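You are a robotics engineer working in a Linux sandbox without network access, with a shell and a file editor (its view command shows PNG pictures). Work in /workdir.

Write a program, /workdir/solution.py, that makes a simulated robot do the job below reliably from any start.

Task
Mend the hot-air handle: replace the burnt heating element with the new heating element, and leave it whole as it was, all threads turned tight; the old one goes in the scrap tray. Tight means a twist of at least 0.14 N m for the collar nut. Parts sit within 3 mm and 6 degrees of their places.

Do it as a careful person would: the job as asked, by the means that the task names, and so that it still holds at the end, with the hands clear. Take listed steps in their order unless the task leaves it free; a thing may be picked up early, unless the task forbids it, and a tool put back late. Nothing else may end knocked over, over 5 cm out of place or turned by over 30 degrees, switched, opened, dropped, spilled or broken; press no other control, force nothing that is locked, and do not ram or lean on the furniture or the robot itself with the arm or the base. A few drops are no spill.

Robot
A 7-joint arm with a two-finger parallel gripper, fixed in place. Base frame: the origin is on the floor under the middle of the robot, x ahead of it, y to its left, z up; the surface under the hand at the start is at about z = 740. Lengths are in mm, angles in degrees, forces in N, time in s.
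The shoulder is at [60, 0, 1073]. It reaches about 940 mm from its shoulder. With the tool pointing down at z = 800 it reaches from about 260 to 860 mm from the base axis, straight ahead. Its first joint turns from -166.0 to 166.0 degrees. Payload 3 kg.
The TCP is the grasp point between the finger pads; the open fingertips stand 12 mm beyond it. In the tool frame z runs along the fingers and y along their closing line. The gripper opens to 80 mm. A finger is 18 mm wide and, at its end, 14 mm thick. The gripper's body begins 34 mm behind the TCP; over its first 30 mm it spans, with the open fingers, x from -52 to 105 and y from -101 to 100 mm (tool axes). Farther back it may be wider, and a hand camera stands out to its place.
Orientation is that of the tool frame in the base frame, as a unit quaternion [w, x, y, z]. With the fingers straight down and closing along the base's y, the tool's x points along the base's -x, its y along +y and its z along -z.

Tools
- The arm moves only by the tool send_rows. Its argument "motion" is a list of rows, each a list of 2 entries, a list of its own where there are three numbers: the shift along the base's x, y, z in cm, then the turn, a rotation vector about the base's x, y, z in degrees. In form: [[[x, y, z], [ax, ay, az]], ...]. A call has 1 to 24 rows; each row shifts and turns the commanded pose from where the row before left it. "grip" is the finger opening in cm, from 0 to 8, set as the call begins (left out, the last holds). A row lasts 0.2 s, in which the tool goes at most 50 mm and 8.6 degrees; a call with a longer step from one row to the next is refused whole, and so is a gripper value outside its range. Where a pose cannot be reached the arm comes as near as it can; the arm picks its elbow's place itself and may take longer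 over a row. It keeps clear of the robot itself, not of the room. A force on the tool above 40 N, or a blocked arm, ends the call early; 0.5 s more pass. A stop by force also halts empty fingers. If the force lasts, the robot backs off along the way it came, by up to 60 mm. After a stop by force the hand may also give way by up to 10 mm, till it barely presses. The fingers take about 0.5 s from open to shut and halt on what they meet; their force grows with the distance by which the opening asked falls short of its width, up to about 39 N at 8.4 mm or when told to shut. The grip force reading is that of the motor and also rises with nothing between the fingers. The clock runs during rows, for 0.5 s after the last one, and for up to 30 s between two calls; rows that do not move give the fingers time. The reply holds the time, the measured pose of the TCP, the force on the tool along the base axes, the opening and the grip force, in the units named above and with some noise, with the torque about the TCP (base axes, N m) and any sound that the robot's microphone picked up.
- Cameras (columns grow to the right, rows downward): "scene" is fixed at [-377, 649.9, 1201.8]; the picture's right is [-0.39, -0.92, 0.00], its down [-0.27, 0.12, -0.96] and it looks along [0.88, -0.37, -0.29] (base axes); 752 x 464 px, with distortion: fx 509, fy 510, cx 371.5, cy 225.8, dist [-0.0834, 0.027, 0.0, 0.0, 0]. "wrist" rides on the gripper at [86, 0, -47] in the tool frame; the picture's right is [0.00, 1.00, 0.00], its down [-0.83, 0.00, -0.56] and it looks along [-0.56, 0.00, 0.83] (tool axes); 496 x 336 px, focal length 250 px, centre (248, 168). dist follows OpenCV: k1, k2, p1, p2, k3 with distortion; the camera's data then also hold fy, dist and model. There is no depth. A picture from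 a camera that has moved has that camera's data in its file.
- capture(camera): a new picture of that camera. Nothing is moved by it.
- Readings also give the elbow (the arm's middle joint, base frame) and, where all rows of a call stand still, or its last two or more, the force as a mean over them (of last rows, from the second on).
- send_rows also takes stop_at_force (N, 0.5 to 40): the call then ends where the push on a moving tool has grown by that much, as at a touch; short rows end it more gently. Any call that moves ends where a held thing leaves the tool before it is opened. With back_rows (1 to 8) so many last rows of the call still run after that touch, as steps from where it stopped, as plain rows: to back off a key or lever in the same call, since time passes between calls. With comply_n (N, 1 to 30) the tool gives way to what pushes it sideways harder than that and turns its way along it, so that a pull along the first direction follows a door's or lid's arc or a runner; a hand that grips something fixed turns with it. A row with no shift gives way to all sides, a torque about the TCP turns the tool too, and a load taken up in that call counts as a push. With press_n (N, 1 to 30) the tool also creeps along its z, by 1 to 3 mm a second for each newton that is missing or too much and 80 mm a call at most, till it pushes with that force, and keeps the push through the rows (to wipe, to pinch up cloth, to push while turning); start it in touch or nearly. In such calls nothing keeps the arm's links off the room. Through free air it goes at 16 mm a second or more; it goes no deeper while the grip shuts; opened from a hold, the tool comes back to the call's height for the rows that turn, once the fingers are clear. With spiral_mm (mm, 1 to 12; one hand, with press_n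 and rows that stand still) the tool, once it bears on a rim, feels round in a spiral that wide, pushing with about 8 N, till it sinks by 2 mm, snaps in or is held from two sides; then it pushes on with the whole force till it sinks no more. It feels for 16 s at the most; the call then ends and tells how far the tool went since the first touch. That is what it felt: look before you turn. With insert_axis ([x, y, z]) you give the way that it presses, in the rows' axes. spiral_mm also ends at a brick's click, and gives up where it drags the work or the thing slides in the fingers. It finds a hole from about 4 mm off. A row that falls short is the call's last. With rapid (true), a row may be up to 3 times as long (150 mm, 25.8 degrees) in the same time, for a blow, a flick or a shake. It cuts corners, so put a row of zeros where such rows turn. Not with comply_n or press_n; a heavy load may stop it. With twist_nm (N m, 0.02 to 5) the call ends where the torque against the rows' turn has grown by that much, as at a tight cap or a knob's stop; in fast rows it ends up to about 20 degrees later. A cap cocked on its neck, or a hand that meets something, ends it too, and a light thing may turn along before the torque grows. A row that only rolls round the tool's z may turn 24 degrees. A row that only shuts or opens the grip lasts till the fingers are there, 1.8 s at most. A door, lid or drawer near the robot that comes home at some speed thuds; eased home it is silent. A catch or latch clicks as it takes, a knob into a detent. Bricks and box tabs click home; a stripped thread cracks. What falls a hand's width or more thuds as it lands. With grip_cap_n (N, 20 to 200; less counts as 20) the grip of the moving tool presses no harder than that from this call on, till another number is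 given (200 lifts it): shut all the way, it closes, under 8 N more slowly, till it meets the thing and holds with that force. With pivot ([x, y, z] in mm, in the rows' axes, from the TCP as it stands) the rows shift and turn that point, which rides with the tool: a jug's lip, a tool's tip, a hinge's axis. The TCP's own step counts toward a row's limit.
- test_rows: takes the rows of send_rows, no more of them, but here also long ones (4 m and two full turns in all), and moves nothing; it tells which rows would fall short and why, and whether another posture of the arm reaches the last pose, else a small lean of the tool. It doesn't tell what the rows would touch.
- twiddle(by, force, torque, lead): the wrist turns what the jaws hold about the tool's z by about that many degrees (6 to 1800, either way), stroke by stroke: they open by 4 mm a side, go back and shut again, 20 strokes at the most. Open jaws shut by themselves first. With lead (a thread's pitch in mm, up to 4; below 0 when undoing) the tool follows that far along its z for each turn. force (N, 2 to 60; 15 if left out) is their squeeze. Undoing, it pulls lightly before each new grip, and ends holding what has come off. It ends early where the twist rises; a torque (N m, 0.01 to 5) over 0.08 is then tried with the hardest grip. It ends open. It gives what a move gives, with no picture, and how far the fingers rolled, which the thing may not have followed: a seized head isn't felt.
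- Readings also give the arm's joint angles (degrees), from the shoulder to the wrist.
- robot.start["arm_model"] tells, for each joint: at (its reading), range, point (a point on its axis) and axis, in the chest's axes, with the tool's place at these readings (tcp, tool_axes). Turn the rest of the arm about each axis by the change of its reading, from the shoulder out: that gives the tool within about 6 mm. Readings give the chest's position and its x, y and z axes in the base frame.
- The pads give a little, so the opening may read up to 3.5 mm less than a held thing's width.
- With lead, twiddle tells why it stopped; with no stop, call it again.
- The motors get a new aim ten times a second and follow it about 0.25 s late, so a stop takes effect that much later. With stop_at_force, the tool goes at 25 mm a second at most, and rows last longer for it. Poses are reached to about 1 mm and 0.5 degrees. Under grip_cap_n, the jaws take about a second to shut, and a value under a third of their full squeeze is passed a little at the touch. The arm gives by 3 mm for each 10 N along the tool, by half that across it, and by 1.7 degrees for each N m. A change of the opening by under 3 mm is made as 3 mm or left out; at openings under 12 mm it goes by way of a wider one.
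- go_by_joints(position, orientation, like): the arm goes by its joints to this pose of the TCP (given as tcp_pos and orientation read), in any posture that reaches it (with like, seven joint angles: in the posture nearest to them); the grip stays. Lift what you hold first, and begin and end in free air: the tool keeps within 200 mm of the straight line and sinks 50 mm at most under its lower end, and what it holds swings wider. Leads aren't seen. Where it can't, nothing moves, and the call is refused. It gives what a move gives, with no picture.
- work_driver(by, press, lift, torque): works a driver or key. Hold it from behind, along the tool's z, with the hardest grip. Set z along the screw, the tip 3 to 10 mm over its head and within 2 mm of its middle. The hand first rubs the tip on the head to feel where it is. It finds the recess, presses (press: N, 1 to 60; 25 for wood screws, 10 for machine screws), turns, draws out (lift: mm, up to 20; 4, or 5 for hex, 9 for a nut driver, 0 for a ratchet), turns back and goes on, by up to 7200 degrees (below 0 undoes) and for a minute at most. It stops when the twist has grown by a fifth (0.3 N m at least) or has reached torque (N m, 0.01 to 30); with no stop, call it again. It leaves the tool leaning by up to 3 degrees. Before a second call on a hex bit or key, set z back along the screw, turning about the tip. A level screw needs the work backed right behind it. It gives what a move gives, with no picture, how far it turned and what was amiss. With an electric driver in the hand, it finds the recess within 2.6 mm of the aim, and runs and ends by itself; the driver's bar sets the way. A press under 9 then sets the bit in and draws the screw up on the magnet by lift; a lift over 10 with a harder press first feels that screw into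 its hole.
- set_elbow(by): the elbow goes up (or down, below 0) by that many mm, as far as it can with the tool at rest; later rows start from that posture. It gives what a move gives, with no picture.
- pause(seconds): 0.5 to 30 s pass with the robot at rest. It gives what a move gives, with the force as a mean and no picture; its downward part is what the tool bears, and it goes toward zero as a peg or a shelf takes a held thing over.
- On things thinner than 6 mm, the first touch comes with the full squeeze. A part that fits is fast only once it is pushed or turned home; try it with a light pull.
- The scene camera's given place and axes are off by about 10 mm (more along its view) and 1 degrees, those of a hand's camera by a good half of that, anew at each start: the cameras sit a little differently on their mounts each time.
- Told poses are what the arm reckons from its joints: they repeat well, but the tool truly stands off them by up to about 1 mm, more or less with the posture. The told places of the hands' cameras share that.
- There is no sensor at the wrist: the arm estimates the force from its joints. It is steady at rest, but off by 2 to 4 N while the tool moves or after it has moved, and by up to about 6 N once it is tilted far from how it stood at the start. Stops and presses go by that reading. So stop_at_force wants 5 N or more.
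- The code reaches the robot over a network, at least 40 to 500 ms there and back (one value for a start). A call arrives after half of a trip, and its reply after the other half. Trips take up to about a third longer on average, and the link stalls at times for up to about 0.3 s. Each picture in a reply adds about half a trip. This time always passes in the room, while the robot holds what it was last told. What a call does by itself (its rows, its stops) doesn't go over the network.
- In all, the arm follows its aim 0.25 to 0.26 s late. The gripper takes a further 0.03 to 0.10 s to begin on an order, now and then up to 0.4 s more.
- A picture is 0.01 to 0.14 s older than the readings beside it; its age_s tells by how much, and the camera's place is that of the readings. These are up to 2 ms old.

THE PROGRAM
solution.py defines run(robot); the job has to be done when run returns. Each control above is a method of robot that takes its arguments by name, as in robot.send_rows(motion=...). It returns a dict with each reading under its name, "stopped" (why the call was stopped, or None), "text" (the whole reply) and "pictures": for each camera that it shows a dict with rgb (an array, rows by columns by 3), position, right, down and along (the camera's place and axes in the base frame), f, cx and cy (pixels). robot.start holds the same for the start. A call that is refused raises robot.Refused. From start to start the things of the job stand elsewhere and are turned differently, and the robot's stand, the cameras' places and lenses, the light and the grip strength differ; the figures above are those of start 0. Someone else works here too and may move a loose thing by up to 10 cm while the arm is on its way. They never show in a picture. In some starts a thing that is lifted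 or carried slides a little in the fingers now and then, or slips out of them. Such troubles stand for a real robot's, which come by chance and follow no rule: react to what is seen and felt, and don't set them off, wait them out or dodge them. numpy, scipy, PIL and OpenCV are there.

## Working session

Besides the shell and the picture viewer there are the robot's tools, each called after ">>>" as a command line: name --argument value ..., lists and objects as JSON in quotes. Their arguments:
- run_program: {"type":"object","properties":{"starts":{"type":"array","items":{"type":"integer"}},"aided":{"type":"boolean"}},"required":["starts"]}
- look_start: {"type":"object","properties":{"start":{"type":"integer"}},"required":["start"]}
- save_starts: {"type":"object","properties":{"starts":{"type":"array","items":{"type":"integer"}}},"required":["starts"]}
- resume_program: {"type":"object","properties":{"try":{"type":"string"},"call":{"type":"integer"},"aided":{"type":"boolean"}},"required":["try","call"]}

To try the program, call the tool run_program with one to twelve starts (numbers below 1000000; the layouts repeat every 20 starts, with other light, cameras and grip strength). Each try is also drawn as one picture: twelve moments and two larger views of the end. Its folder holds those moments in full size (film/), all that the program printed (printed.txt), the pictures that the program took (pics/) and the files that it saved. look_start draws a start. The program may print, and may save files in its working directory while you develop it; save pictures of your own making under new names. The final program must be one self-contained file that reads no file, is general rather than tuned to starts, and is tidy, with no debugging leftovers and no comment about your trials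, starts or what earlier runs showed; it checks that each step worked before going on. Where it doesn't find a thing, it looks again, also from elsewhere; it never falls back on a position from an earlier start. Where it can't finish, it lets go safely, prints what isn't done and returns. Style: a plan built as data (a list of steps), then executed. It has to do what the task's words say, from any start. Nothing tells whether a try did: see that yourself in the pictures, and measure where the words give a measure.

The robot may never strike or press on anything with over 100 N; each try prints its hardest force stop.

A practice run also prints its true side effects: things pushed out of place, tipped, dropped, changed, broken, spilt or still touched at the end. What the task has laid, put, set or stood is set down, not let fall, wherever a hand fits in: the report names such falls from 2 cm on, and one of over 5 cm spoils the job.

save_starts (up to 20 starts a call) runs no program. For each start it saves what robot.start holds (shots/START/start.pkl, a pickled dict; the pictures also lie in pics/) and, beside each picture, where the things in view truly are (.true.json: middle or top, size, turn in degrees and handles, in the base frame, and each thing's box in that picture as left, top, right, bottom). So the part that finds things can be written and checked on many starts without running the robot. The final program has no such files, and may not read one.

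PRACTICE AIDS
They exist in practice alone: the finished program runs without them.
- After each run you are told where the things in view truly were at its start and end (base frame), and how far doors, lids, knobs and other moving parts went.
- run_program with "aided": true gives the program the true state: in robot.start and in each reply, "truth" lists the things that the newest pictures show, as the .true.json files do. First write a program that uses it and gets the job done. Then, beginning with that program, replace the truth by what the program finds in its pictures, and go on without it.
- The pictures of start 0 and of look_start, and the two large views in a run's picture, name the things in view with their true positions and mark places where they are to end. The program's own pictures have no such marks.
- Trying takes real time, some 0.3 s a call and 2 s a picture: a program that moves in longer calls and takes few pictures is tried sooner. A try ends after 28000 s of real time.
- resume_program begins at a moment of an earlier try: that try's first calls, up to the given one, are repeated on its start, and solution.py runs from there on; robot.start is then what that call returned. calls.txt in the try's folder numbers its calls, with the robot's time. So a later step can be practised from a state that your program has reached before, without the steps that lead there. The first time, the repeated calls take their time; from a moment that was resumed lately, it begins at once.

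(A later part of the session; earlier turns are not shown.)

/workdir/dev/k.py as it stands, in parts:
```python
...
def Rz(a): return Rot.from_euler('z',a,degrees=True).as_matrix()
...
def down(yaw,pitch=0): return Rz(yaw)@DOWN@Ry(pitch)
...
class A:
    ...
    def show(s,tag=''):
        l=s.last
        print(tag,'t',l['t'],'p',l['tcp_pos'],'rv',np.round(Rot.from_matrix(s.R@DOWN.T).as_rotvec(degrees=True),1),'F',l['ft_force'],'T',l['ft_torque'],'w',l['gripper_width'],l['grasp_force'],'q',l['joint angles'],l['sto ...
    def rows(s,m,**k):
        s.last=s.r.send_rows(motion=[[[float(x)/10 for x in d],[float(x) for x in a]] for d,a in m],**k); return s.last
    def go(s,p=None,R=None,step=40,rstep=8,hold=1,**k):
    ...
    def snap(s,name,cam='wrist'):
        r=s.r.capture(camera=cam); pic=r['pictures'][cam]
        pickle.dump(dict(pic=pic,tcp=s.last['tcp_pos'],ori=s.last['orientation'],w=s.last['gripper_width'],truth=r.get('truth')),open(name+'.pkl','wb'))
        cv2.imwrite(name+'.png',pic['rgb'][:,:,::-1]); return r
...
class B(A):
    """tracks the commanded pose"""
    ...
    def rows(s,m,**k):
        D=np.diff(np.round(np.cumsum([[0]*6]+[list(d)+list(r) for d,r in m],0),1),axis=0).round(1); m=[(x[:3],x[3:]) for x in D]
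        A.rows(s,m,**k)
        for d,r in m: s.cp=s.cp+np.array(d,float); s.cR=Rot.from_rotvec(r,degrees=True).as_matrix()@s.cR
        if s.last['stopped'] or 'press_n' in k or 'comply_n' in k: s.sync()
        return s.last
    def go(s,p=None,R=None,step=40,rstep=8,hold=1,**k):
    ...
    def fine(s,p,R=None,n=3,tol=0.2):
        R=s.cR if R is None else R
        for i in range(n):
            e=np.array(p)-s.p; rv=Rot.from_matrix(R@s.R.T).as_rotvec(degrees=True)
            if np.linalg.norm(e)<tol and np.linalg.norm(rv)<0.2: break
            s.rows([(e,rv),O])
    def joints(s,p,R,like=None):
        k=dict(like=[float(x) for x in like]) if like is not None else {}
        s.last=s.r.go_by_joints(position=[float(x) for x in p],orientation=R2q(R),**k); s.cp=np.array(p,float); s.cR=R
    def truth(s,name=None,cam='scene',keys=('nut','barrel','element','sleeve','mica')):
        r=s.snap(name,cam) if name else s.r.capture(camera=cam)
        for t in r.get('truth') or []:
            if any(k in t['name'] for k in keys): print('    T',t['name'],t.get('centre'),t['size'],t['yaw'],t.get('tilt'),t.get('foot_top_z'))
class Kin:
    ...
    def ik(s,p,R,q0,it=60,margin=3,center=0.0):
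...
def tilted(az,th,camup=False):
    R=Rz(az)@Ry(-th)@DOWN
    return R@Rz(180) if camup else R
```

>>> resume_program --try "008_start0" --call 226 --aided true

```text
start 0: the program ran to its end; ended at 464 s after 91 calls; force stops 0; side effects: ha burnt is still touched; picture: runs/009_start0/film.png
truly, at the start (base frame, mm): steel barrel middle [327.0, 426.0, 896.0], turned -45.0 degrees; new heating element middle [224.0, 421.0, 747.0], turned 5.0 degrees; collar nut middle [327.0, 426.0, 856.0], turned -45.0 degrees; scrap top [454.0, 408.0, 744.0], turned -48.0 degrees; new screen middle [449.0, 194.0, 752.0], turned -45.0 degrees; washer middle [376.0, 151.0, 752.0], turned -45.0 degrees; washer middle [346.0, 181.0, 752.0], turned -45.0 degrees; washer middle [406.0, 122.0, 752.0], turned -45.0 degrees
truly, at the end (base frame, mm): mica sleeve middle [372.0, 295.0, 767.0], turned -45.0 degrees; steel barrel middle [291.0, 305.0, 778.0], turned -45.0 degrees; new heating element middle [224.0, 421.0, 747.0], turned 5.0 degrees; collar nut middle [291.0, 305.0, 749.0], turned -38.0 degrees; burnt heating element middle [327.0, 426.0, 891.0], turned -46.0 degrees; scrap top [454.0, 408.0, 744.0], turned -48.0 degrees; scrap tray middle [454.0, 408.0, 754.0], turned -48.0 degrees; parts mat middle [365.0, 554.0, 752.0], turned -39.0 degrees; leaflet middle [552.0, 586.0, 873.0], turned -44.0 degrees; washer middle [346.0, 181.0, 752.0], turned -45.0 degrees; open smartphone middle [512.0, 257.0, 754.0], turned -45.0 degrees; parts mat middle [486.0, 231.0, 745.0], turned -45.0 degrees; new screen middle [449.0, 194.0, 752.0], turned -45.0 degrees; red silicone pad middle [575.0, 320.0, 753.0], turned -45.0 degrees; washer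 middle [376.0, 151.0, 752.0], turned -45.0 degrees; washer middle [406.0, 122.0, 752.0], turned -45.0 degrees
(0, 0, 0) start -0.1 -0.1 mid -0.4 -0.2 5.5 [-0.6 -0.3 -0.2] end -0.3 -0.0 1.1 [-0.7 -1.4  4.9] 
(0.8, 0, 0) start 1.0 -0.0 mid 0.9 -0.2 7.0 [-0.5 -1.3  4.9] end 0.9 -0.2 7.0 [-0.5 -1.3  4.9] 
(1.3, 0, 0) start 0.9 0.2 mid 2.1 0.1 6.9 [ 0.  -1.4  4.8] end 2.1 0.1 6.9 [ 0.  -1.4  4.8] 
(1.8, 0, 0) start 1.8 -0.4 mid 2.1 -0.4 6.7 [-0.8 -1.2  5.8] end 2.1 -0.4 6.7 [-0.8 -1.2  5.8] 
(0, 0.8, 0) start -0.6 1.0 mid -0.5 0.2 5.4 [ 1.  -0.6  1.4] end -0.3 0.3 1.0 [0.1 0.  5. ] 
(0, 1.3, 0) start 0.5 0.8 mid 0.6 0.6 5.8 [ 0.8 -1.1  1.7] end 0.1 0.4 1.0 [-0.3 -1.8  5.8] 
(0, -1.3, 0) start 0.6 -0.8 mid 0.6 -0.4 5.5 [-2.9  0.4  2.1] end 0.5 -0.5 1.0 [-3.4 -0.1  5.2] 
(0, 1.8, 0) start -0.4 2.5 mid -0.4 2.5 6.7 [-0.5 -1.1  5.3] end -0.4 2.5 6.7 [-0.5 -1.1  5.3] 
(0, 0, 8) start 0.5 0.6 mid 0.4 -0.0 5.4 [ 0.8 -0.1  2.1] end 0.6 0.2 5.4 [-2.1 -3.5 17.2] 
(0, 0, 14) start -0.3 -0.1 mid -0.3 -0.0 6.7 [ 0.1 -0.3  3.2] end -0.3 -0.0 6.7 [ 0.1 -0.3  3.2] 
(0, 0, 20) start -0.1 -0.2 mid -0.1 0.1 6.7 [-0.4 -0.4  3.7] end -0.1 0.1 6.7 [-0.4 -0.4  3.7] 
(0, 0, -14) start -0.4 -0.3 mid 0.1 0.3 6.7 [-0.8 -0.9  5.3] end 0.1 0.3 6.7 [-0.8 -0.9  5.3] 
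(0, 0, 28) start 0.1 -0.3 mid 0.2 0.1 7.0 [-0.7 -1.4  5.2] end 0.2 0.1 7.0 [-0.7 -1.4  5.2] 
(0, 0, 0) start -0.3 0.3 mid 0.1 0.1 5.5 [0.8 0.6 1.4] end 0.6 0.1 1.1 [ 0.4 -0.5  4.8] 
    T burnt heating element [327.0, 426.0, 892.0] [15.0, 15.0, 55.0] -46.0 1 [864.0, 919.0]
```

```bash
cd /workdir; cat > dev/e6.py <<'EOF'
def run(robot):
    a=B(robot)
    u=np.array([.707,.707,0]); v=np.array([-.707,.707,0])
    G=np.array([326.9,425.8,895.3])
    for du,dv,yaw in [(1.5,0,0),(0,2,0),(-1.5,-1.5,4),(1,1,8),(1,-1,12),(0,0,0)]:
        P=G+u*du+v*dv; R=down(45+yaw)
        a.go(P+Z*8,R); a.fine(P+Z*8,R); e=a.p-G; f0=np.array(a.last['ft_force']); t0=a.last['t']
        a.rows([O]*3,press_n=8,spiral_mm=3)
        e2=a.p-G
        print((du,dv,yaw),'start %.1f %.1f'%(e@u,e@v),'end %.1f %.1f %.1f'%(e2@u,e2@v,e2[2]),(a.last['ft_force']-f0).round(1),'dt',round(a.last['t']-t0,1),a.last['stopped']); a.show()
        if du==1.5: print(a.last['text'])
        a.truth(None,'wrist',['burnt'])
        if du==0 and dv==0: break
        a.go(a.p+Z*10,step=5)
    for i in range(6):
        a.rows([((0,0,-1),(0,0,0)),O,O]); a.show(); print([l for l in a.last['text'].split('\n') if 'sound' in l or 'hear' in l])
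    a.truth(None,'wrist',['burnt'])
    a.go(a.p); a.rows([O],grip=4); a.truth(None,'wrist',['burnt']); a.last=robot.pause(seconds=2); a.truth(None,'wrist',['burnt'])
EOF
cat dev/k.py dev/e6.py > solution.py
```

```text
(no output)
```

>>> resume_program --try "008_start0" --call 226 --aided true

```text
start 0: the program ran to its end; ended at 449 s after 53 calls; force stops 0; side effects: ha burnt was dropped, not set down; picture: runs/010_start0/film.png
truly, at the start (base frame, mm): steel barrel middle [327.0, 426.0, 896.0], turned -45.0 degrees; new heating element middle [224.0, 421.0, 747.0], turned 5.0 degrees; collar nut middle [327.0, 426.0, 856.0], turned -45.0 degrees; scrap top [454.0, 408.0, 744.0], turned -48.0 degrees; new screen middle [449.0, 194.0, 752.0], turned -45.0 degrees; washer middle [376.0, 151.0, 752.0], turned -45.0 degrees; washer middle [346.0, 181.0, 752.0], turned -45.0 degrees; washer middle [406.0, 122.0, 752.0], turned -45.0 degrees
truly, at the end (base frame, mm): mica sleeve middle [372.0, 295.0, 767.0], turned -45.0 degrees; steel barrel middle [291.0, 305.0, 778.0], turned -45.0 degrees; new heating element middle [224.0, 421.0, 747.0], turned 5.0 degrees; collar nut middle [291.0, 305.0, 749.0], turned -38.0 degrees; burnt heating element middle [172.0, 362.0, 748.0], turned -72.0 degrees; scrap top [454.0, 408.0, 744.0], turned -48.0 degrees; scrap tray middle [454.0, 408.0, 754.0], turned -48.0 degrees; parts mat middle [365.0, 554.0, 752.0], turned -39.0 degrees; washer middle [346.0, 181.0, 752.0], turned -45.0 degrees; open smartphone middle [512.0, 257.0, 754.0], turned -45.0 degrees; leaflet middle [552.0, 586.0, 873.0], turned -44.0 degrees; parts mat middle [486.0, 231.0, 745.0], turned -45.0 degrees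; new screen middle [449.0, 194.0, 752.0], turned -45.0 degrees; red silicone pad middle [575.0, 320.0, 753.0], turned -45.0 degrees; washer middle [376.0, 151.0, 752.0], turned -45.0 degrees; washer middle [406.0, 122.0, 752.0], turned -45.0 degrees
s again, or is held from two sides; the commanded pose is now the measured one
    T burnt heating element [323.0, 417.0, 880.0] [15.0, 15.0, 55.0] -36.0 17 [851.0, 908.0]
(1, -1, 12) start 1.1 -0.8 end -4.0 -1.1 -6.1 [ 0.8 -0.3  1.2] dt 9.9 stopped in row 3: it sank and bears again, or is held from two sides; the commanded pose is now the measured one
 t 416.8 p [324.9, 422.2, 889.2] rv [-0.5  0.2 57.6] F [-1.0, -0.6, 2.8] T [0.0, 0.02, -0.1] w 15.1 38.5 q [39.7, 9.6, 17.9, 137.4, -5.7, 34.0, 4.4] stopped in row 3: it sank and bears again, or is held from two sides; the commanded pose is now the measured one
    T burnt heating element [321.0, 417.0, 880.0] [15.0, 15.0, 55.0] -31.0 24 [852.0, 908.0]
(0, 0, 0) start 0.5 0.5 end -9.0 1.7 -21.7 [ 0.5 -1.3  1.1] dt 13.2 stopped in row 3: it sank and bears again, or is held from two sides; the commanded pose is now the measured one
 t 435.9 p [319.3, 420.6, 873.6] rv [-0.5  1.4 43.9] F [-0.6, -1.5, 1.1] T [0.24, 0.06, -0.03] w 15.1 39.2 q [40.5, 11.4, 17.2, 137.7, -5.3, 32.9, 18.1] stopped in row 3: it sank and bears again, or is held from two sides; the commanded pose is now the measured one
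    T burnt heating element [312.0, 415.0, 866.0] [15.0, 15.0, 55.0] -44.0 35 [839.0, 893.0]
 t 437.4 p [319.4, 420.8, 873.6] rv [-0.5  1.4 43.9] F [-1.0, -1.6, 3.6] T [0.22, 0.03, -0.03] w 15.1 39.6 q [40.6, 11.4, 17.2, 137.7, -5.4, 32.7, 18.1] None
[]
 t 438.7 p [319.4, 420.8, 873.6] rv [-0.4  1.3 43.9] F [-1.7, -2.7, 6.1] T [0.21, 0.03, -0.04] w 15.1 38.7 q [40.6, 11.5, 17.2, 137.7, -5.4, 32.7, 18.2] None
[]
 t 439.9 p [319.4, 420.8, 873.6] rv [-0.4  1.3 43.9] F [-2.3, -3.4, 8.5] T [0.18, 0.02, -0.06] w 15.1 38.5 q [40.6, 11.5, 17.1, 137.7, -5.5, 32.7, 18.2] None
[]
 t 441.2 p [319.4, 420.8, 873.6] rv [-0.4  1.3 43.8] F [-2.9, -4.1, 11.0] T [0.18, 0.01, -0.06] w 15.1 39.2 q [40.6, 11.5, 17.1, 137.7, -5.5, 32.7, 18.3] None
[]
 t 442.5 p [319.3, 420.8, 873.5] rv [-0.5  1.2 43.8] F [-3.6, -5.0, 13.2] T [0.17, -0.01, -0.07] w 15.1 38.9 q [40.6, 11.5, 17.1, 137.7, -5.6, 32.6, 18.4] None
[]
 t 443.8 p [319.3, 420.8, 873.5] rv [-0.5  1.1 43.8] F [-4.1, -5.8, 15.8] T [0.17, -0.06, -0.06] w 15.1 38.6 q [40.7, 11.5, 17.1, 137.8, -5.7, 32.5, 18.5] None
[]
    T burnt heating element [312.0, 415.0, 866.0] [15.0, 15.0, 55.0] -44.0 35 [839.0, 893.0]
    T burnt heating element [172.0, 362.0, 748.0] [15.0, 15.0, 55.0] -72.0 90 [739.0, 756.0]
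    T burnt heating element [172.0, 362.0, 748.0] [15.0, 15.0, 55.0] -72.0 90 [739.0, 756.0]
```

```bash
cd /workdir; cut -c1-330 runs/010_start0/printed.txt | sed 's/ q \[[^]]*\]//' | head -32
```

```text
(1.5, 0, 0) start 0.8 -0.1 end -0.4 -0.7 1.0 [-0.5 -0.5  1.6] dt 3.8 stopped in row 3: it sank and bears again, or is held from two sides; the commanded pose is now the measured one
 t 351.4 p [327.1, 425.0, 896.3] rv [ 0.2  0.  44.8] F [-1.9, -0.1, 2.3] T [0.04, -0.07, -0.05] w 15.1 38.8 stopped in row 3: it sank and bears again, or is held from two sides; the commanded pose is now the measured one
t: 351.4
tcp_pos: [327.1, 425.0, 896.3]
orientation: [0.0, -0.381, 0.925, 0.002]
ft_force: [-1.9, -0.1, 2.3]
mean force: [-2.75, -0.49, 7.07]
ft_torque: [0.04, -0.07, -0.05]
gripper_width: 15.1
grasp_force: 38.8
joint angles: [41.9, 8.9, 15.6, 137.0, -3.9, 34.4, 15.8]
elbow: [139.9, 102.1, 1373.1]
joints allow a turn about the tool's z of: [100.0, -230.0]
the tool went since the first touch: [-0.3, -1.3, -5.8]
chest position: [-0.3, -0.1, 1073.1]
chest axes: [[1.0, 0.0, 0.0], [0.0, 1.0, 0.0], [0.0, 0.0, 1.0]]
stopped in row 3: it sank and bears again, or is held from two sides; the commanded pose is now the measured one
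    T burnt heating element [327.0, 425.0, 883.0] [15.0, 15.0, 55.0] -45.0 0 [855.0, 910.0]
(0, 2, 0) start -0.1 2.1 end 0.6 -0.7 0.9 [0.6 0.1 1.6] dt 5.6 stopped in row 3: it sank and bears again, or is held from two sides; the commanded pose is now the measured one
 t 362.8 p [327.8, 425.7, 896.2] rv [ 0.1  0.  44.8] F [-0.5, -0.8, 1.9] T [0.1, 0.01, 0.0] w 15.1 39.4 stopped in row 3: it sank and bears again, or is held from two sides; the commanded pose is now the measured one
    T burnt heating element [327.0, 426.0, 883.0] [15.0, 15.0, 55.0] -45.0 1 [855.0, 911.0]
(-1.5, -1.5, 4) start -2.2 -1.8 end -11.2 -0.8 -3.9 [-1.9 -0.3  1. ] dt 15.1 stopped in row 3: it sank and bears again, or is held from two sides; the commanded pose is now the measured one
 t 383.8 p [319.5, 417.3, 891.4] rv [-0.8  0.5 48.7] F [-2.1, -0.8, 1.3] T [0.05, -0.08, -0.14] w 15.1 39.0 stopped in row 3: it sank and bears again, or is held from two sides; the commanded pose is now the measured one
    T burnt heating element [318.0, 416.0, 879.0] [15.0, 15.0, 55.0] -41.0 9 [851.0, 908.0]
(1, 1, 8) start 1.3 0.4 end -4.6 -3.3 -4.8 [ 0.8 -0.3  0.9] dt 11.5 stopped in row 3: it sank and bears again, or is held from two sides; the commanded pose is now the measured one
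 t 401.1 p [326.0, 420.2, 890.5] rv [-0.8  1.2 52.6] F [-0.4, -0.9, 1.3] T [0.18, -0.01, 0.09] w 15.1 39.1 stopped in row 3: it sank and bears again, or is held from two sides; the commanded pose is now the measured one
    T burnt heating element [323.0, 417.0, 880.0] [15.0, 15.0, 55.0] -36.0 17 [851.0, 908.0]
(1, -1, 12) start 1.1 -0.8 end -4.0 -1.1 -6.1 [ 0.8 -0.3  1.2] dt 9.9 stopped in row 3: it sank and bears again, or is held from two sides; the commanded pose is now the measured one
 t 416.8 p [324.9, 422.2, 889.2] rv [-0.5  0.2 57.6] F [-1.0, -0.6, 2.8] T [0.0, 0.02, -0.1] w 15.1 38.5 stopped in row 3: it sank and bears again, or is held from two sides; the commanded pose is now the measured one
    T burnt heating element [321.0, 417.0, 880.0] [15.0, 15.0, 55.0] -31.0 24 [852.0, 908.0]
(0, 0, 0) start 0.5 0.5 end -9.0 1.7 -21.7 [ 0.5 -1.3  1.1] dt 13.2 stopped in row 3: it sank and bears again, or is held from two sides; the commanded pose is now the measured one
 t 435.9 p [319.3, 420.6, 873.6] rv [-0.5  1.4 43.9] F [-0.6, -1.5, 1.1] T [0.24, 0.06, -0.03] w 15.1 39.2 stopped in row 3: it sank and bears again, or is held from two sides; the commanded pose is now the measured one
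```

```bash
cd /workdir; grep -n ' 351\.' runs/010_start0/calls.txt; cat > dev/e6.py <<'EOF'
def run(robot):
    a=B(robot)
    for i in range(9):
        a.rows([((0,0,-1),(0,0,0)),O,O]); print(a.p,a.last['ft_force'],[l for l in a.last['text'].split('\n') if 'sound' in l or 'hear' in l], set(a.last)-set(robot.start))
    a.truth(None,'wrist',['burnt'])
    a.go(a.p); a.rows([O],grip=4); a.truth('x','wrist',['burnt']); a.last=robot.pause(seconds=2); a.truth(None,'wrist',['burnt'])
    a.rows([O],grip=0); a.rows([O,O])
    for i in range(9):
        a.rows([((0,0,.7),(0,0,0)),O,O]); print(a.p,a.last['ft_force'])
    a.truth(None,'wrist',['burnt'])
EOF
cat dev/k.py dev/e6.py > solution.py
```

```text
231:231 351.4 s send_rows
232:232 351.6 s capture
```

>>> resume_program --try "010_start0" --call 231 --aided true

```text
start 0: the program ran to its end; ended at 384 s after 27 calls; force stops 0; side effects: ha burnt is still touched; picture: runs/011_start0/film.png
truly, at the start (base frame, mm): steel barrel middle [327.0, 426.0, 896.0], turned -45.0 degrees; new heating element middle [224.0, 421.0, 747.0], turned 5.0 degrees; collar nut middle [327.0, 426.0, 856.0], turned -45.0 degrees; scrap top [454.0, 408.0, 744.0], turned -48.0 degrees; new screen middle [449.0, 194.0, 752.0], turned -45.0 degrees; washer middle [376.0, 151.0, 752.0], turned -45.0 degrees; washer middle [346.0, 181.0, 752.0], turned -45.0 degrees; washer middle [406.0, 122.0, 752.0], turned -45.0 degrees
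truly, at the end (base frame, mm): mica sleeve middle [372.0, 295.0, 767.0], turned -45.0 degrees; steel barrel middle [291.0, 305.0, 778.0], turned -45.0 degrees; new heating element middle [224.0, 421.0, 747.0], turned 5.0 degrees; collar nut middle [291.0, 305.0, 749.0], turned -38.0 degrees; burnt heating element middle [327.0, 426.0, 888.0], turned -45.0 degrees; scrap top [454.0, 408.0, 744.0], turned -48.0 degrees; scrap tray middle [454.0, 408.0, 754.0], turned -48.0 degrees; parts mat middle [365.0, 554.0, 752.0], turned -39.0 degrees; leaflet middle [552.0, 586.0, 873.0], turned -44.0 degrees; washer middle [346.0, 181.0, 752.0], turned -45.0 degrees; open smartphone middle [512.0, 257.0, 754.0], turned -45.0 degrees; parts mat middle [486.0, 231.0, 745.0], turned -45.0 degrees; new screen middle [449.0, 194.0, 752.0], turned -45.0 degrees; red silicone pad middle [575.0, 320.0, 753.0], turned -45.0 degrees; washer middle [376.0, 151.0, 752.0], turned -45.0 degrees; washer middle [406.0, 122.0, 752.0], turned -45.0 degrees
[327.3 425.4 896.4] [-1.9, 0.0, 3.5] [] set()
[327.3 425.5 896.3] [-2.2, -0.8, 5.8] [] set()
[327.3 425.6 896.3] [-2.7, -1.5, 8.0] [] set()
[327.3 425.7 896.2] [-3.1, -2.3, 10.4] [] set()
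[327.5 425.5 896.2] [-3.5, -2.9, 12.7] [] set()
[327.5 425.6 896.1] [-4.0, -3.5, 15.0] [] set()
[326.8 425.3 895.4] [-4.7, -2.5, 15.1] ['heard: snap'] {'heard'}
[326.8 425.4 895.3] [-7.2, -4.3, 17.9] [] set()
[326.8 425.4 895.3] [-7.7, -5.2, 20.2] [] set()
    T burnt heating element [327.0, 426.0, 882.0] [15.0, 15.0, 55.0] -45.0 0 [854.0, 909.0]
    T burnt heating element [327.0, 426.0, 882.0] [15.0, 15.0, 55.0] -45.0 0 [854.0, 909.0]
    T burnt heating element [327.0, 426.0, 882.0] [15.0, 15.0, 55.0] -45.0 0 [854.0, 909.0]
[327.  425.5 898.6] [-1.3, 0.3, 1.1]
[326.8 425.5 897.1] [-1.4, 0.1, 0.2]
[326.8 425.5 897.1] [-1.4, 0.1, 0.4]
[326.9 425.5 898. ] [-1.6, -0.2, 0.1]
[326.8 425.4 898.9] [-1.4, -0.3, 0.2]
[326.8 425.4 898.9] [-1.7, -0.4, 0.3]
[326.8 425.5 899.9] [-1.9, -0.2, 0.1]
[326.7 425.6 900.8] [-2.1, -0.5, 0.3]
[326.8 425.6 901.8] [-2.3, -0.7, 0.4]
    T burnt heating element [327.0, 426.0, 888.0] [15.0, 15.0, 55.0] -45.0 0 [861.0, 916.0]
```

```bash
cd /workdir; cat > dev/e7.py <<'EOF'
def run(robot):
    a=B(robot); K=Kin(robot.start)
    H=np.array([327,426,740.]); rad=np.degrees(np.arctan2(H[1],H[0]-60)); u=np.array([.707,.707,0]); v=np.array([-.707,.707,0])
    a.go(a.cp+Z*120)
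    R=down(45); p=H+Z*260
    q,ok=K.ik(p,R,[rad,0,0,125,0,60,10]); a.joints(p,R,q)
    S=np.array([291.7,305.8,785.5])
    a.go(S+Z*200,grip=4.5); a.go(S+Z*50); a.go(S,step=15); a.fine(S); a.rows([O],grip=0,grip_cap_n=20); a.show('closed')
    G=np.array([327.3,425.9,903.5])
    a.go(S+Z*20,step=8); a.go(S+Z*205); a.go(G+Z*85); a.go(G+Z*58,step=10); a.fine(G+Z*58); a.truth('c0','wrist',['nut','barrel'])
    for z in (54,52,48,30,15,10,5,2,0,-1):
        a.go(G+Z*z,step=3,hold=2); print(z,a.p,a.last['ft_force'],a.last.get('heard'))
    a.rows([O],grip=4.5); a.go(G+Z*100); a.truth('c1','wrist',['nut','barrel'])
    N=H+Z*124
    R=tilted(rad+60,60); p=N-R[:,2]*70+Z*20
    q,ok=K.ik(p+Z*150,R,[rad-10,13,0,146,92,59,-156],center=10); a.joints(p+Z*150,R,q)
    a.go(p,R,grip=5.5); a.go(N,R,step=15)
    for k in range(10):
        a.go(N,tilted(rad+120,60),grip=5.5); a.fine(N)
        a.rows([O],grip=0,grip_cap_n=20); p0=a.p; f0=a.last['ft_force']
        a.go(a.cp-Z*1.5,hold=2); f1=a.last['ft_force']
        a.go(a.cp-Z*0.4,tilted(rad+20,60),rstep=7); print(k,p0,a.p,f0,f1,a.last['ft_force'],a.last['ft_torque'],a.last.get('heard'))
        a.truth(keys=['nut'])
        a.rows([O],grip=5.5)
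        N=N-Z*0.4
EOF
cat dev/k.py dev/e7.py > solution.py
```

```text
(no output)
```

>>> resume_program --try "007_start0" --call 180 --aided true

```text
start 0: the program ran to its end; ended at 481 s after 120 calls; force stops 0; side effects: none; picture: runs/012_start0/film.png
truly, at the start (base frame, mm): steel barrel middle [327.0, 426.0, 896.0], turned -45.0 degrees; new heating element middle [224.0, 421.0, 747.0], turned 5.0 degrees; collar nut middle [327.0, 426.0, 856.0], turned -45.0 degrees; scrap top [454.0, 408.0, 744.0], turned -48.0 degrees; new screen middle [449.0, 194.0, 752.0], turned -45.0 degrees; washer middle [376.0, 151.0, 752.0], turned -45.0 degrees; washer middle [346.0, 181.0, 752.0], turned -45.0 degrees; washer middle [406.0, 122.0, 752.0], turned -45.0 degrees
truly, at the end (base frame, mm): steel barrel middle [326.0, 425.0, 896.0], turned -45.0 degrees; new heating element middle [224.0, 421.0, 747.0], turned 5.0 degrees; collar nut middle [327.0, 426.0, 856.0], turned 48.0 degrees; scrap tray middle [454.0, 408.0, 754.0], turned -48.0 degrees; parts mat middle [365.0, 554.0, 752.0], turned -39.0 degrees; washer middle [346.0, 181.0, 752.0], turned -45.0 degrees; leaflet middle [552.0, 586.0, 873.0], turned -44.0 degrees; parts mat middle [486.0, 231.0, 745.0], turned -45.0 degrees; new screen middle [449.0, 194.0, 752.0], turned -45.0 degrees; red silicone pad middle [575.0, 320.0, 753.0], turned -45.0 degrees; washer middle [376.0, 151.0, 752.0], turned -45.0 degrees; washer middle [406.0, 122.0, 752.0], turned -45.0 degrees; washer middle [436.0, 92.0, 752.0], turned -45.0 degrees; end fence middle [500.0, 68.0, 750.0], turned 135.0 degrees
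4 425.9 951.7] [-0.3, -0.6, 1.4] None
30 [327.3 426.2 933.5] [-0.2, -0.6, 1.7] None
15 [327.3 426.1 918.4] [1.0, -0.5, 1.6] None
10 [327.4 426.3 913.8] [0.9, -0.4, 1.2] None
5 [327.  426.3 908.3] [0.8, -0.5, 1.3] None
2 [327.3 426.4 905.4] [0.0, -0.5, 1.1] None
0 [327.3 426.5 904. ] [0.1, 0.3, 2.8] None
-1 [327.2 426.1 903.9] [0.3, 0.7, 3.9] None
    T steel barrel [326.0, 425.0, 896.0] [27.0, 27.0, 76.0] -45.0 0 [858.0, 934.0]
    T collar nut [327.0, 426.0, 861.0] [38.0, 38.0, 19.0] -38.0 0 [851.0, 870.0]
0 [327.  425.7 864. ] [326.9 426.1 863.6] [1.1, -5.8, 2.4] [0.5, -6.4, 5.1] [0.2, 0.6, 8.0] [-0.06, 0.18, -0.18] None
    T collar nut [327.0, 426.0, 860.0] [38.0, 38.0, 19.0] -139.0 0 [851.0, 870.0]
1 [327.  425.7 863.5] [326.9 425.9 863.2] [1.6, -2.2, 0.8] [1.2, -2.7, 3.9] [1.9, 1.3, 9.5] [-0.15, 0.1, -0.02] None
    T collar nut [327.0, 426.0, 860.0] [38.0, 38.0, 19.0] 121.0 0 [850.0, 869.0]
2 [326.8 425.5 863. ] [327.1 425.9 862.6] [2.3, -2.4, 2.2] [0.3, -5.9, 6.1] [0.8, 1.0, 8.2] [0.02, 0.15, -0.14] None
    T collar nut [327.0, 426.0, 859.0] [38.0, 38.0, 19.0] 21.0 0 [850.0, 869.0]
3 [326.4 425.7 863.2] [327.1 426.3 862.9] [1.8, -2.7, 0.8] [1.1, -3.7, 6.9] [3.3, 1.6, 10.3] [-0.31, 0.35, 0.05] None
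    T collar nut [327.0, 426.0, 859.0] [38.0, 38.0, 19.0] -79.0 0 [849.0, 868.0]
4 [327.4 425.6 862.5] [327.1 425.6 862.1] [3.5, -3.6, 1.2] [3.1, -4.2, 3.6] [4.6, 2.9, 10.2] [-0.23, 0.2, -0.02] None
    T collar nut [327.0, 426.0, 858.0] [38.0, 38.0, 19.0] -179.0 0 [849.0, 868.0]
5 [327.5 425.5 862.1] [327.2 425.6 861.7] [1.9, -2.8, 2.0] [1.3, -3.1, 4.9] [0.9, 3.7, 9.4] [-0.18, 0.28, -0.11] None
    T collar nut [327.0, 426.0, 858.0] [38.0, 38.0, 19.0] 83.0 0 [848.0, 868.0]
6 [326.4 425.6 861.6] [327.2 426.6 861.2] [0.2, -5.0, 1.6] [-0.3, -5.7, 4.6] [3.1, 3.2, 6.7] [-0.12, 0.3, -0.01] None
    T collar nut [327.0, 426.0, 858.0] [38.0, 38.0, 19.0] -17.0 0 [848.0, 867.0]
7 [326.5 425.6 861.6] [327.  426.5 861.2] [0.1, -6.6, 2.3] [-1.0, -7.6, 8.5] [4.1, 1.2, 7.6] [0.07, 0.46, -0.03] None
    T collar nut [327.0, 426.0, 857.0] [38.0, 38.0, 19.0] -116.0 0 [848.0, 867.0]
8 [327.1 425.4 860.6] [327.1 425.8 860.2] [0.3, -5.8, 2.3] [0.3, -4.4, 7.4] [0.4, 0.3, 8.3] [-0.06, 0.09, -0.01] None
    T collar nut [327.0, 426.0, 857.0] [38.0, 38.0, 19.0] 144.0 0 [847.0, 866.0]
9 [327.4 425.4 860.8] [327.  425.5 860.4] [1.9, -2.1, 1.6] [1.2, -3.2, 7.9] [1.9, -1.0, 8.3] [0.16, 0.29, 0.04] None
    T collar nut [327.0, 426.0, 856.0] [38.0, 38.0, 19.0] 45.0 0 [847.0, 866.0]
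```

```bash
cd /workdir; cut -c1-150 runs/012_start0/printed.txt | head -20; tail -1 runs/012_start0/calls.txt
```

```text
closed t 296.6 p [291.7, 305.5, 785.7] rv [-0.2  0.4 45.4] F [-2.0, -1.3, 1.2] T [0.08, -0.23, -0.08] w 21.9 19.0 q [45.8, 14.0, 5.1, 157.1, -7.9, 9.5
    T steel barrel [327.0, 426.0, 953.0] [27.0, 27.0, 76.0] -45.0 0 [915.0, 991.0]
    T collar nut [327.0, 426.0, 913.0] [38.0, 38.0, 19.0] -38.0 0 [904.0, 923.0]
54 [327.3 426.  957.3] [-0.3, -0.4, 1.5] None
52 [327.3 425.9 955.2] [-0.4, -0.6, 1.0] None
48 [327.4 425.9 951.7] [-0.3, -0.6, 1.4] None
30 [327.3 426.2 933.5] [-0.2, -0.6, 1.7] None
15 [327.3 426.1 918.4] [1.0, -0.5, 1.6] None
10 [327.4 426.3 913.8] [0.9, -0.4, 1.2] None
5 [327.  426.3 908.3] [0.8, -0.5, 1.3] None
2 [327.3 426.4 905.4] [0.0, -0.5, 1.1] None
0 [327.3 426.5 904. ] [0.1, 0.3, 2.8] None
-1 [327.2 426.1 903.9] [0.3, 0.7, 3.9] None
    T steel barrel [326.0, 425.0, 896.0] [27.0, 27.0, 76.0] -45.0 0 [858.0, 934.0]
    T collar nut [327.0, 426.0, 861.0] [38.0, 38.0, 19.0] -38.0 0 [851.0, 870.0]
0 [327.  425.7 864. ] [326.9 426.1 863.6] [1.1, -5.8, 2.4] [0.5, -6.4, 5.1] [0.2, 0.6, 8.0] [-0.06, 0.18, -0.18] None
    T collar nut [327.0, 426.0, 860.0] [38.0, 38.0, 19.0] -139.0 0 [851.0, 870.0]
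1 [327.  425.7 863.5] [326.9 425.9 863.2] [1.6, -2.2, 0.8] [1.2, -2.7, 3.9] [1.9, 1.3, 9.5] [-0.15, 0.1, -0.02] None
    T collar nut [327.0, 426.0, 860.0] [38.0, 38.0, 19.0] 121.0 0 [850.0, 869.0]
2 [326.8 425.5 863. ] [327.1 425.9 862.6] [2.3, -2.4, 2.2] [0.3, -5.9, 6.1] [0.8, 1.0, 8.2] [0.02, 0.15, -0.14] None
300 480.9 s send_rows
```

```bash
cd /workdir; cat > dev/e8.py <<'EOF'
def run(robot):
    a=B(robot); K=Kin(robot.start)
    H=np.array([327,426,740.]); rad=np.degrees(np.arctan2(H[1],H[0]-60))
    N=H+Z*119.5
    def yaw():
        r=robot.capture(camera='wrist'); return [t['yaw'] for t in r['truth'] if 'nut' in t['name']]
    def az(): z=a.R[:,2]; return np.degrees(np.arctan2(z[1],z[0]))-rad
    a.go(N,tilted(rad+80,60),grip=5.5); a.fine(N); a.rows([O],grip=0,grip_cap_n=20)
    a.go(None,tilted(rad+20,60)); print(yaw(),a.last['ft_torque'])
    a.go(N,tilted(rad+20,60),grip=5.5,hold=2)
    for cap in (20,200):
        a.go(N,tilted(rad+115,60),grip=5.5); a.fine(N); a.rows([O],grip=0,grip_cap_n=cap); print('cap',cap,yaw(),a.last['ft_torque'])
        for i in range(16):
            a.rows([((0,0,0),(0,0,-2.5))]*2+[O]); print('%.1f'%az(),yaw(),a.last['ft_torque'][2],a.last['ft_force'],a.last['gripper_width'],a.last['grasp_force'],a.last.get('heard'))
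        t=a.last['ft_torque'][2]
        a.rows([O,O],grip=5.5); print('open',yaw(),a.last['ft_torque'][2]-t)
EOF
cat dev/k.py dev/e8.py > solution.py
```

```text
(no output)
```

>>> resume_program --try "012_start0" --call 300 --aided true

```text
start 0: the program ran to its end; ended at 560 s after 88 calls; force stops 0; side effects: none; picture: runs/013_start0/film.png
truly, at the start (base frame, mm): steel barrel middle [327.0, 426.0, 896.0], turned -45.0 degrees; new heating element middle [224.0, 421.0, 747.0], turned 5.0 degrees; collar nut middle [327.0, 426.0, 856.0], turned -45.0 degrees; scrap top [454.0, 408.0, 744.0], turned -48.0 degrees; new screen middle [449.0, 194.0, 752.0], turned -45.0 degrees; washer middle [376.0, 151.0, 752.0], turned -45.0 degrees; washer middle [346.0, 181.0, 752.0], turned -45.0 degrees; washer middle [406.0, 122.0, 752.0], turned -45.0 degrees
truly, at the end (base frame, mm): steel barrel middle [326.0, 425.0, 896.0], turned -45.0 degrees; new heating element middle [224.0, 421.0, 747.0], turned 5.0 degrees; collar nut middle [327.0, 426.0, 856.0], turned -39.0 degrees; scrap tray middle [454.0, 408.0, 754.0], turned -48.0 degrees; parts mat middle [365.0, 554.0, 752.0], turned -39.0 degrees; washer middle [346.0, 181.0, 752.0], turned -45.0 degrees; leaflet middle [552.0, 586.0, 873.0], turned -44.0 degrees; open smartphone middle [512.0, 257.0, 754.0], turned -45.0 degrees; parts mat middle [486.0, 231.0, 745.0], turned -45.0 degrees; new screen middle [449.0, 194.0, 752.0], turned -45.0 degrees; red silicone pad middle [575.0, 320.0, 753.0], turned -45.0 degrees; washer middle [376.0, 151.0, 752.0], turned -45.0 degrees; washer middle [406.0, 122.0, 752.0], turned -45.0 degrees; washer middle [436.0, 92.0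, 752.0], turned -45.0 degrees; end fence middle [500.0, 68.0, 750.0], turned 135.0 degrees
[-13.0] [-0.32, 0.26, 0.04]
cap 20 [-13.0] [0.41, 0.01, -0.09]
110.1 [-18.0] -0.06 [3.0, -0.8, 2.6] 37.2 18.8 None
105.0 [-23.0] -0.07 [3.0, -1.1, 1.4] 37.2 18.7 None
99.9 [-28.0] -0.01 [3.8, 0.1, 0.8] 37.2 18.5 None
95.1 [-32.0] 0.22 [4.2, -0.5, 0.7] 37.2 18.6 None
90.2 [-37.0] 0.23 [4.7, 1.0, 0.4] 37.2 18.8 None
85.3 [-39.0] 0.56 [6.1, 1.8, 2.1] 37.2 19.3 None
80.3 [-39.0] 0.52 [7.2, 0.1, 2.6] 37.2 18.7 None
74.9 [-39.0] 0.26 [6.7, -4.1, 2.3] 37.1 17.1 None
69.9 [-39.0] 0.07 [5.9, -1.3, 2.0] 36.4 18.5 None
65.7 [-39.0] 0.56 [6.8, 0.9, 2.7] 36.6 18.6 None
60.5 [-39.0] 0.6 [6.2, 4.6, 1.8] 36.9 20.2 None
55.6 [-39.0] 0.55 [6.7, 1.5, 1.9] 37.2 21.9 None
50.7 [-39.0] 0.45 [5.3, -1.0, 1.5] 37.1 21.2 None
45.1 [-39.0] 0.21 [3.7, 0.8, 2.7] 37.1 20.7 None
40.0 [-39.0] 0.09 [5.5, 4.1, 2.8] 36.6 18.2 None
35.8 [-39.0] 0.46 [5.3, 1.8, 4.0] 36.6 19.2 None
open [-39.0] -0.35000000000000003
cap 200 [-39.0] [0.57, 0.38, -0.07]
110.8 [-39.0] 0.47 [4.5, -2.9, 0.9] 36.9 39.0 None
105.5 [-39.0] 0.18 [2.3, -1.4, 2.3] 36.7 39.0 None
100.5 [-39.0] 0.39 [2.1, -0.2, 2.7] 36.4 38.9 None
96.2 [-39.0] 1.1 [3.9, -1.3, 2.1] 36.4 38.8 None
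91.1 [-39.0] 1.06 [2.4, 1.3, 4.3] 36.6 39.1 None
85.5 [-39.0] 0.78 [2.4, -0.1, 4.2] 36.9 39.0 None
81.5 [-39.0] 1.04 [5.1, -2.6, 2.8] 36.9 39.1 None
75.0 [-39.0] 0.35 [3.3, -0.8, 2.3] 36.6 39.0 None
70.6 [-39.0] 0.32 [3.3, 1.0, 1.7] 36.4 39.1 None
66.6 [-39.0] 1.0 [1.3, 1.5, 2.9] 36.2 38.8 None
61.5 [-39.0] 0.96 [1.2, 3.0, 1.5] 36.6 39.1 None
55.8 [-39.0] 0.58 [0.7, 1.3, 3.2] 36.9 39.2 None
50.8 [-39.0] 0.51 [1.6, -2.2, 2.3] 36.9 39.3 None
45.4 [-39.0] 0.34 [2.4, -0.3, 4.0] 36.6 38.5 None
40.4 [-39.0] 0.81 [5.7, 2.2, 2.8] 36.4 38.4 None
36.3 [-39.0] 0.92 [2.9, 1.5, 3.8] 36.4 39.5 None
open [-39.0] -0.8400000000000001
```

```bash
cd /workdir; cat > dev/e9.py <<'EOF'
def run(robot):
    a=B(robot); K=Kin(robot.start)
    T={t['name']:t for t in robot.start['truth']}
    b=T['steel barrel']; H=np.array(b['centre'][:2]+[740.]); uy=b['yaw']+90
    rad=np.degrees(np.arctan2(H[1],H[0]-60)); uy=rad+(uy-rad+180)%360-180
    u=Rz(uy)[:,0]; v=Rz(uy)[:,1]
    a.go(H+Z*330-u*110,down(rad)); a.snap('v0')
    a.go(H+Z*310-u*60+v*130,down(uy-45)); a.snap('v1')
    a.go(H+Z*310-u*60-v*70,down(uy+55)); a.snap('v2')
    a.go(H+Z*235,down(uy+70)); a.snap('v3')
    a.go(H+Z*235,down(uy-10)); a.snap('v4')
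    a.go(H+Z*235,down(uy-75)); a.snap('v5'); a.snap('s5','scene')
    a.go(H+Z*330-u*60,down(uy))
    R=tilted(rad+60,60); p=H+Z*140-R[:,2]*90
    q,ok=K.ik(p+Z*150,R,[rad-10,13,0,146,92,59,-156],center=10); a.joints(p+Z*150,R,q)
    a.go(p,R,grip=5.5); a.snap('v6'); a.show()
    a.go(p+Z*100)
EOF
cat dev/k.py dev/e9.py > solution.py
```

```text
(no output)
```

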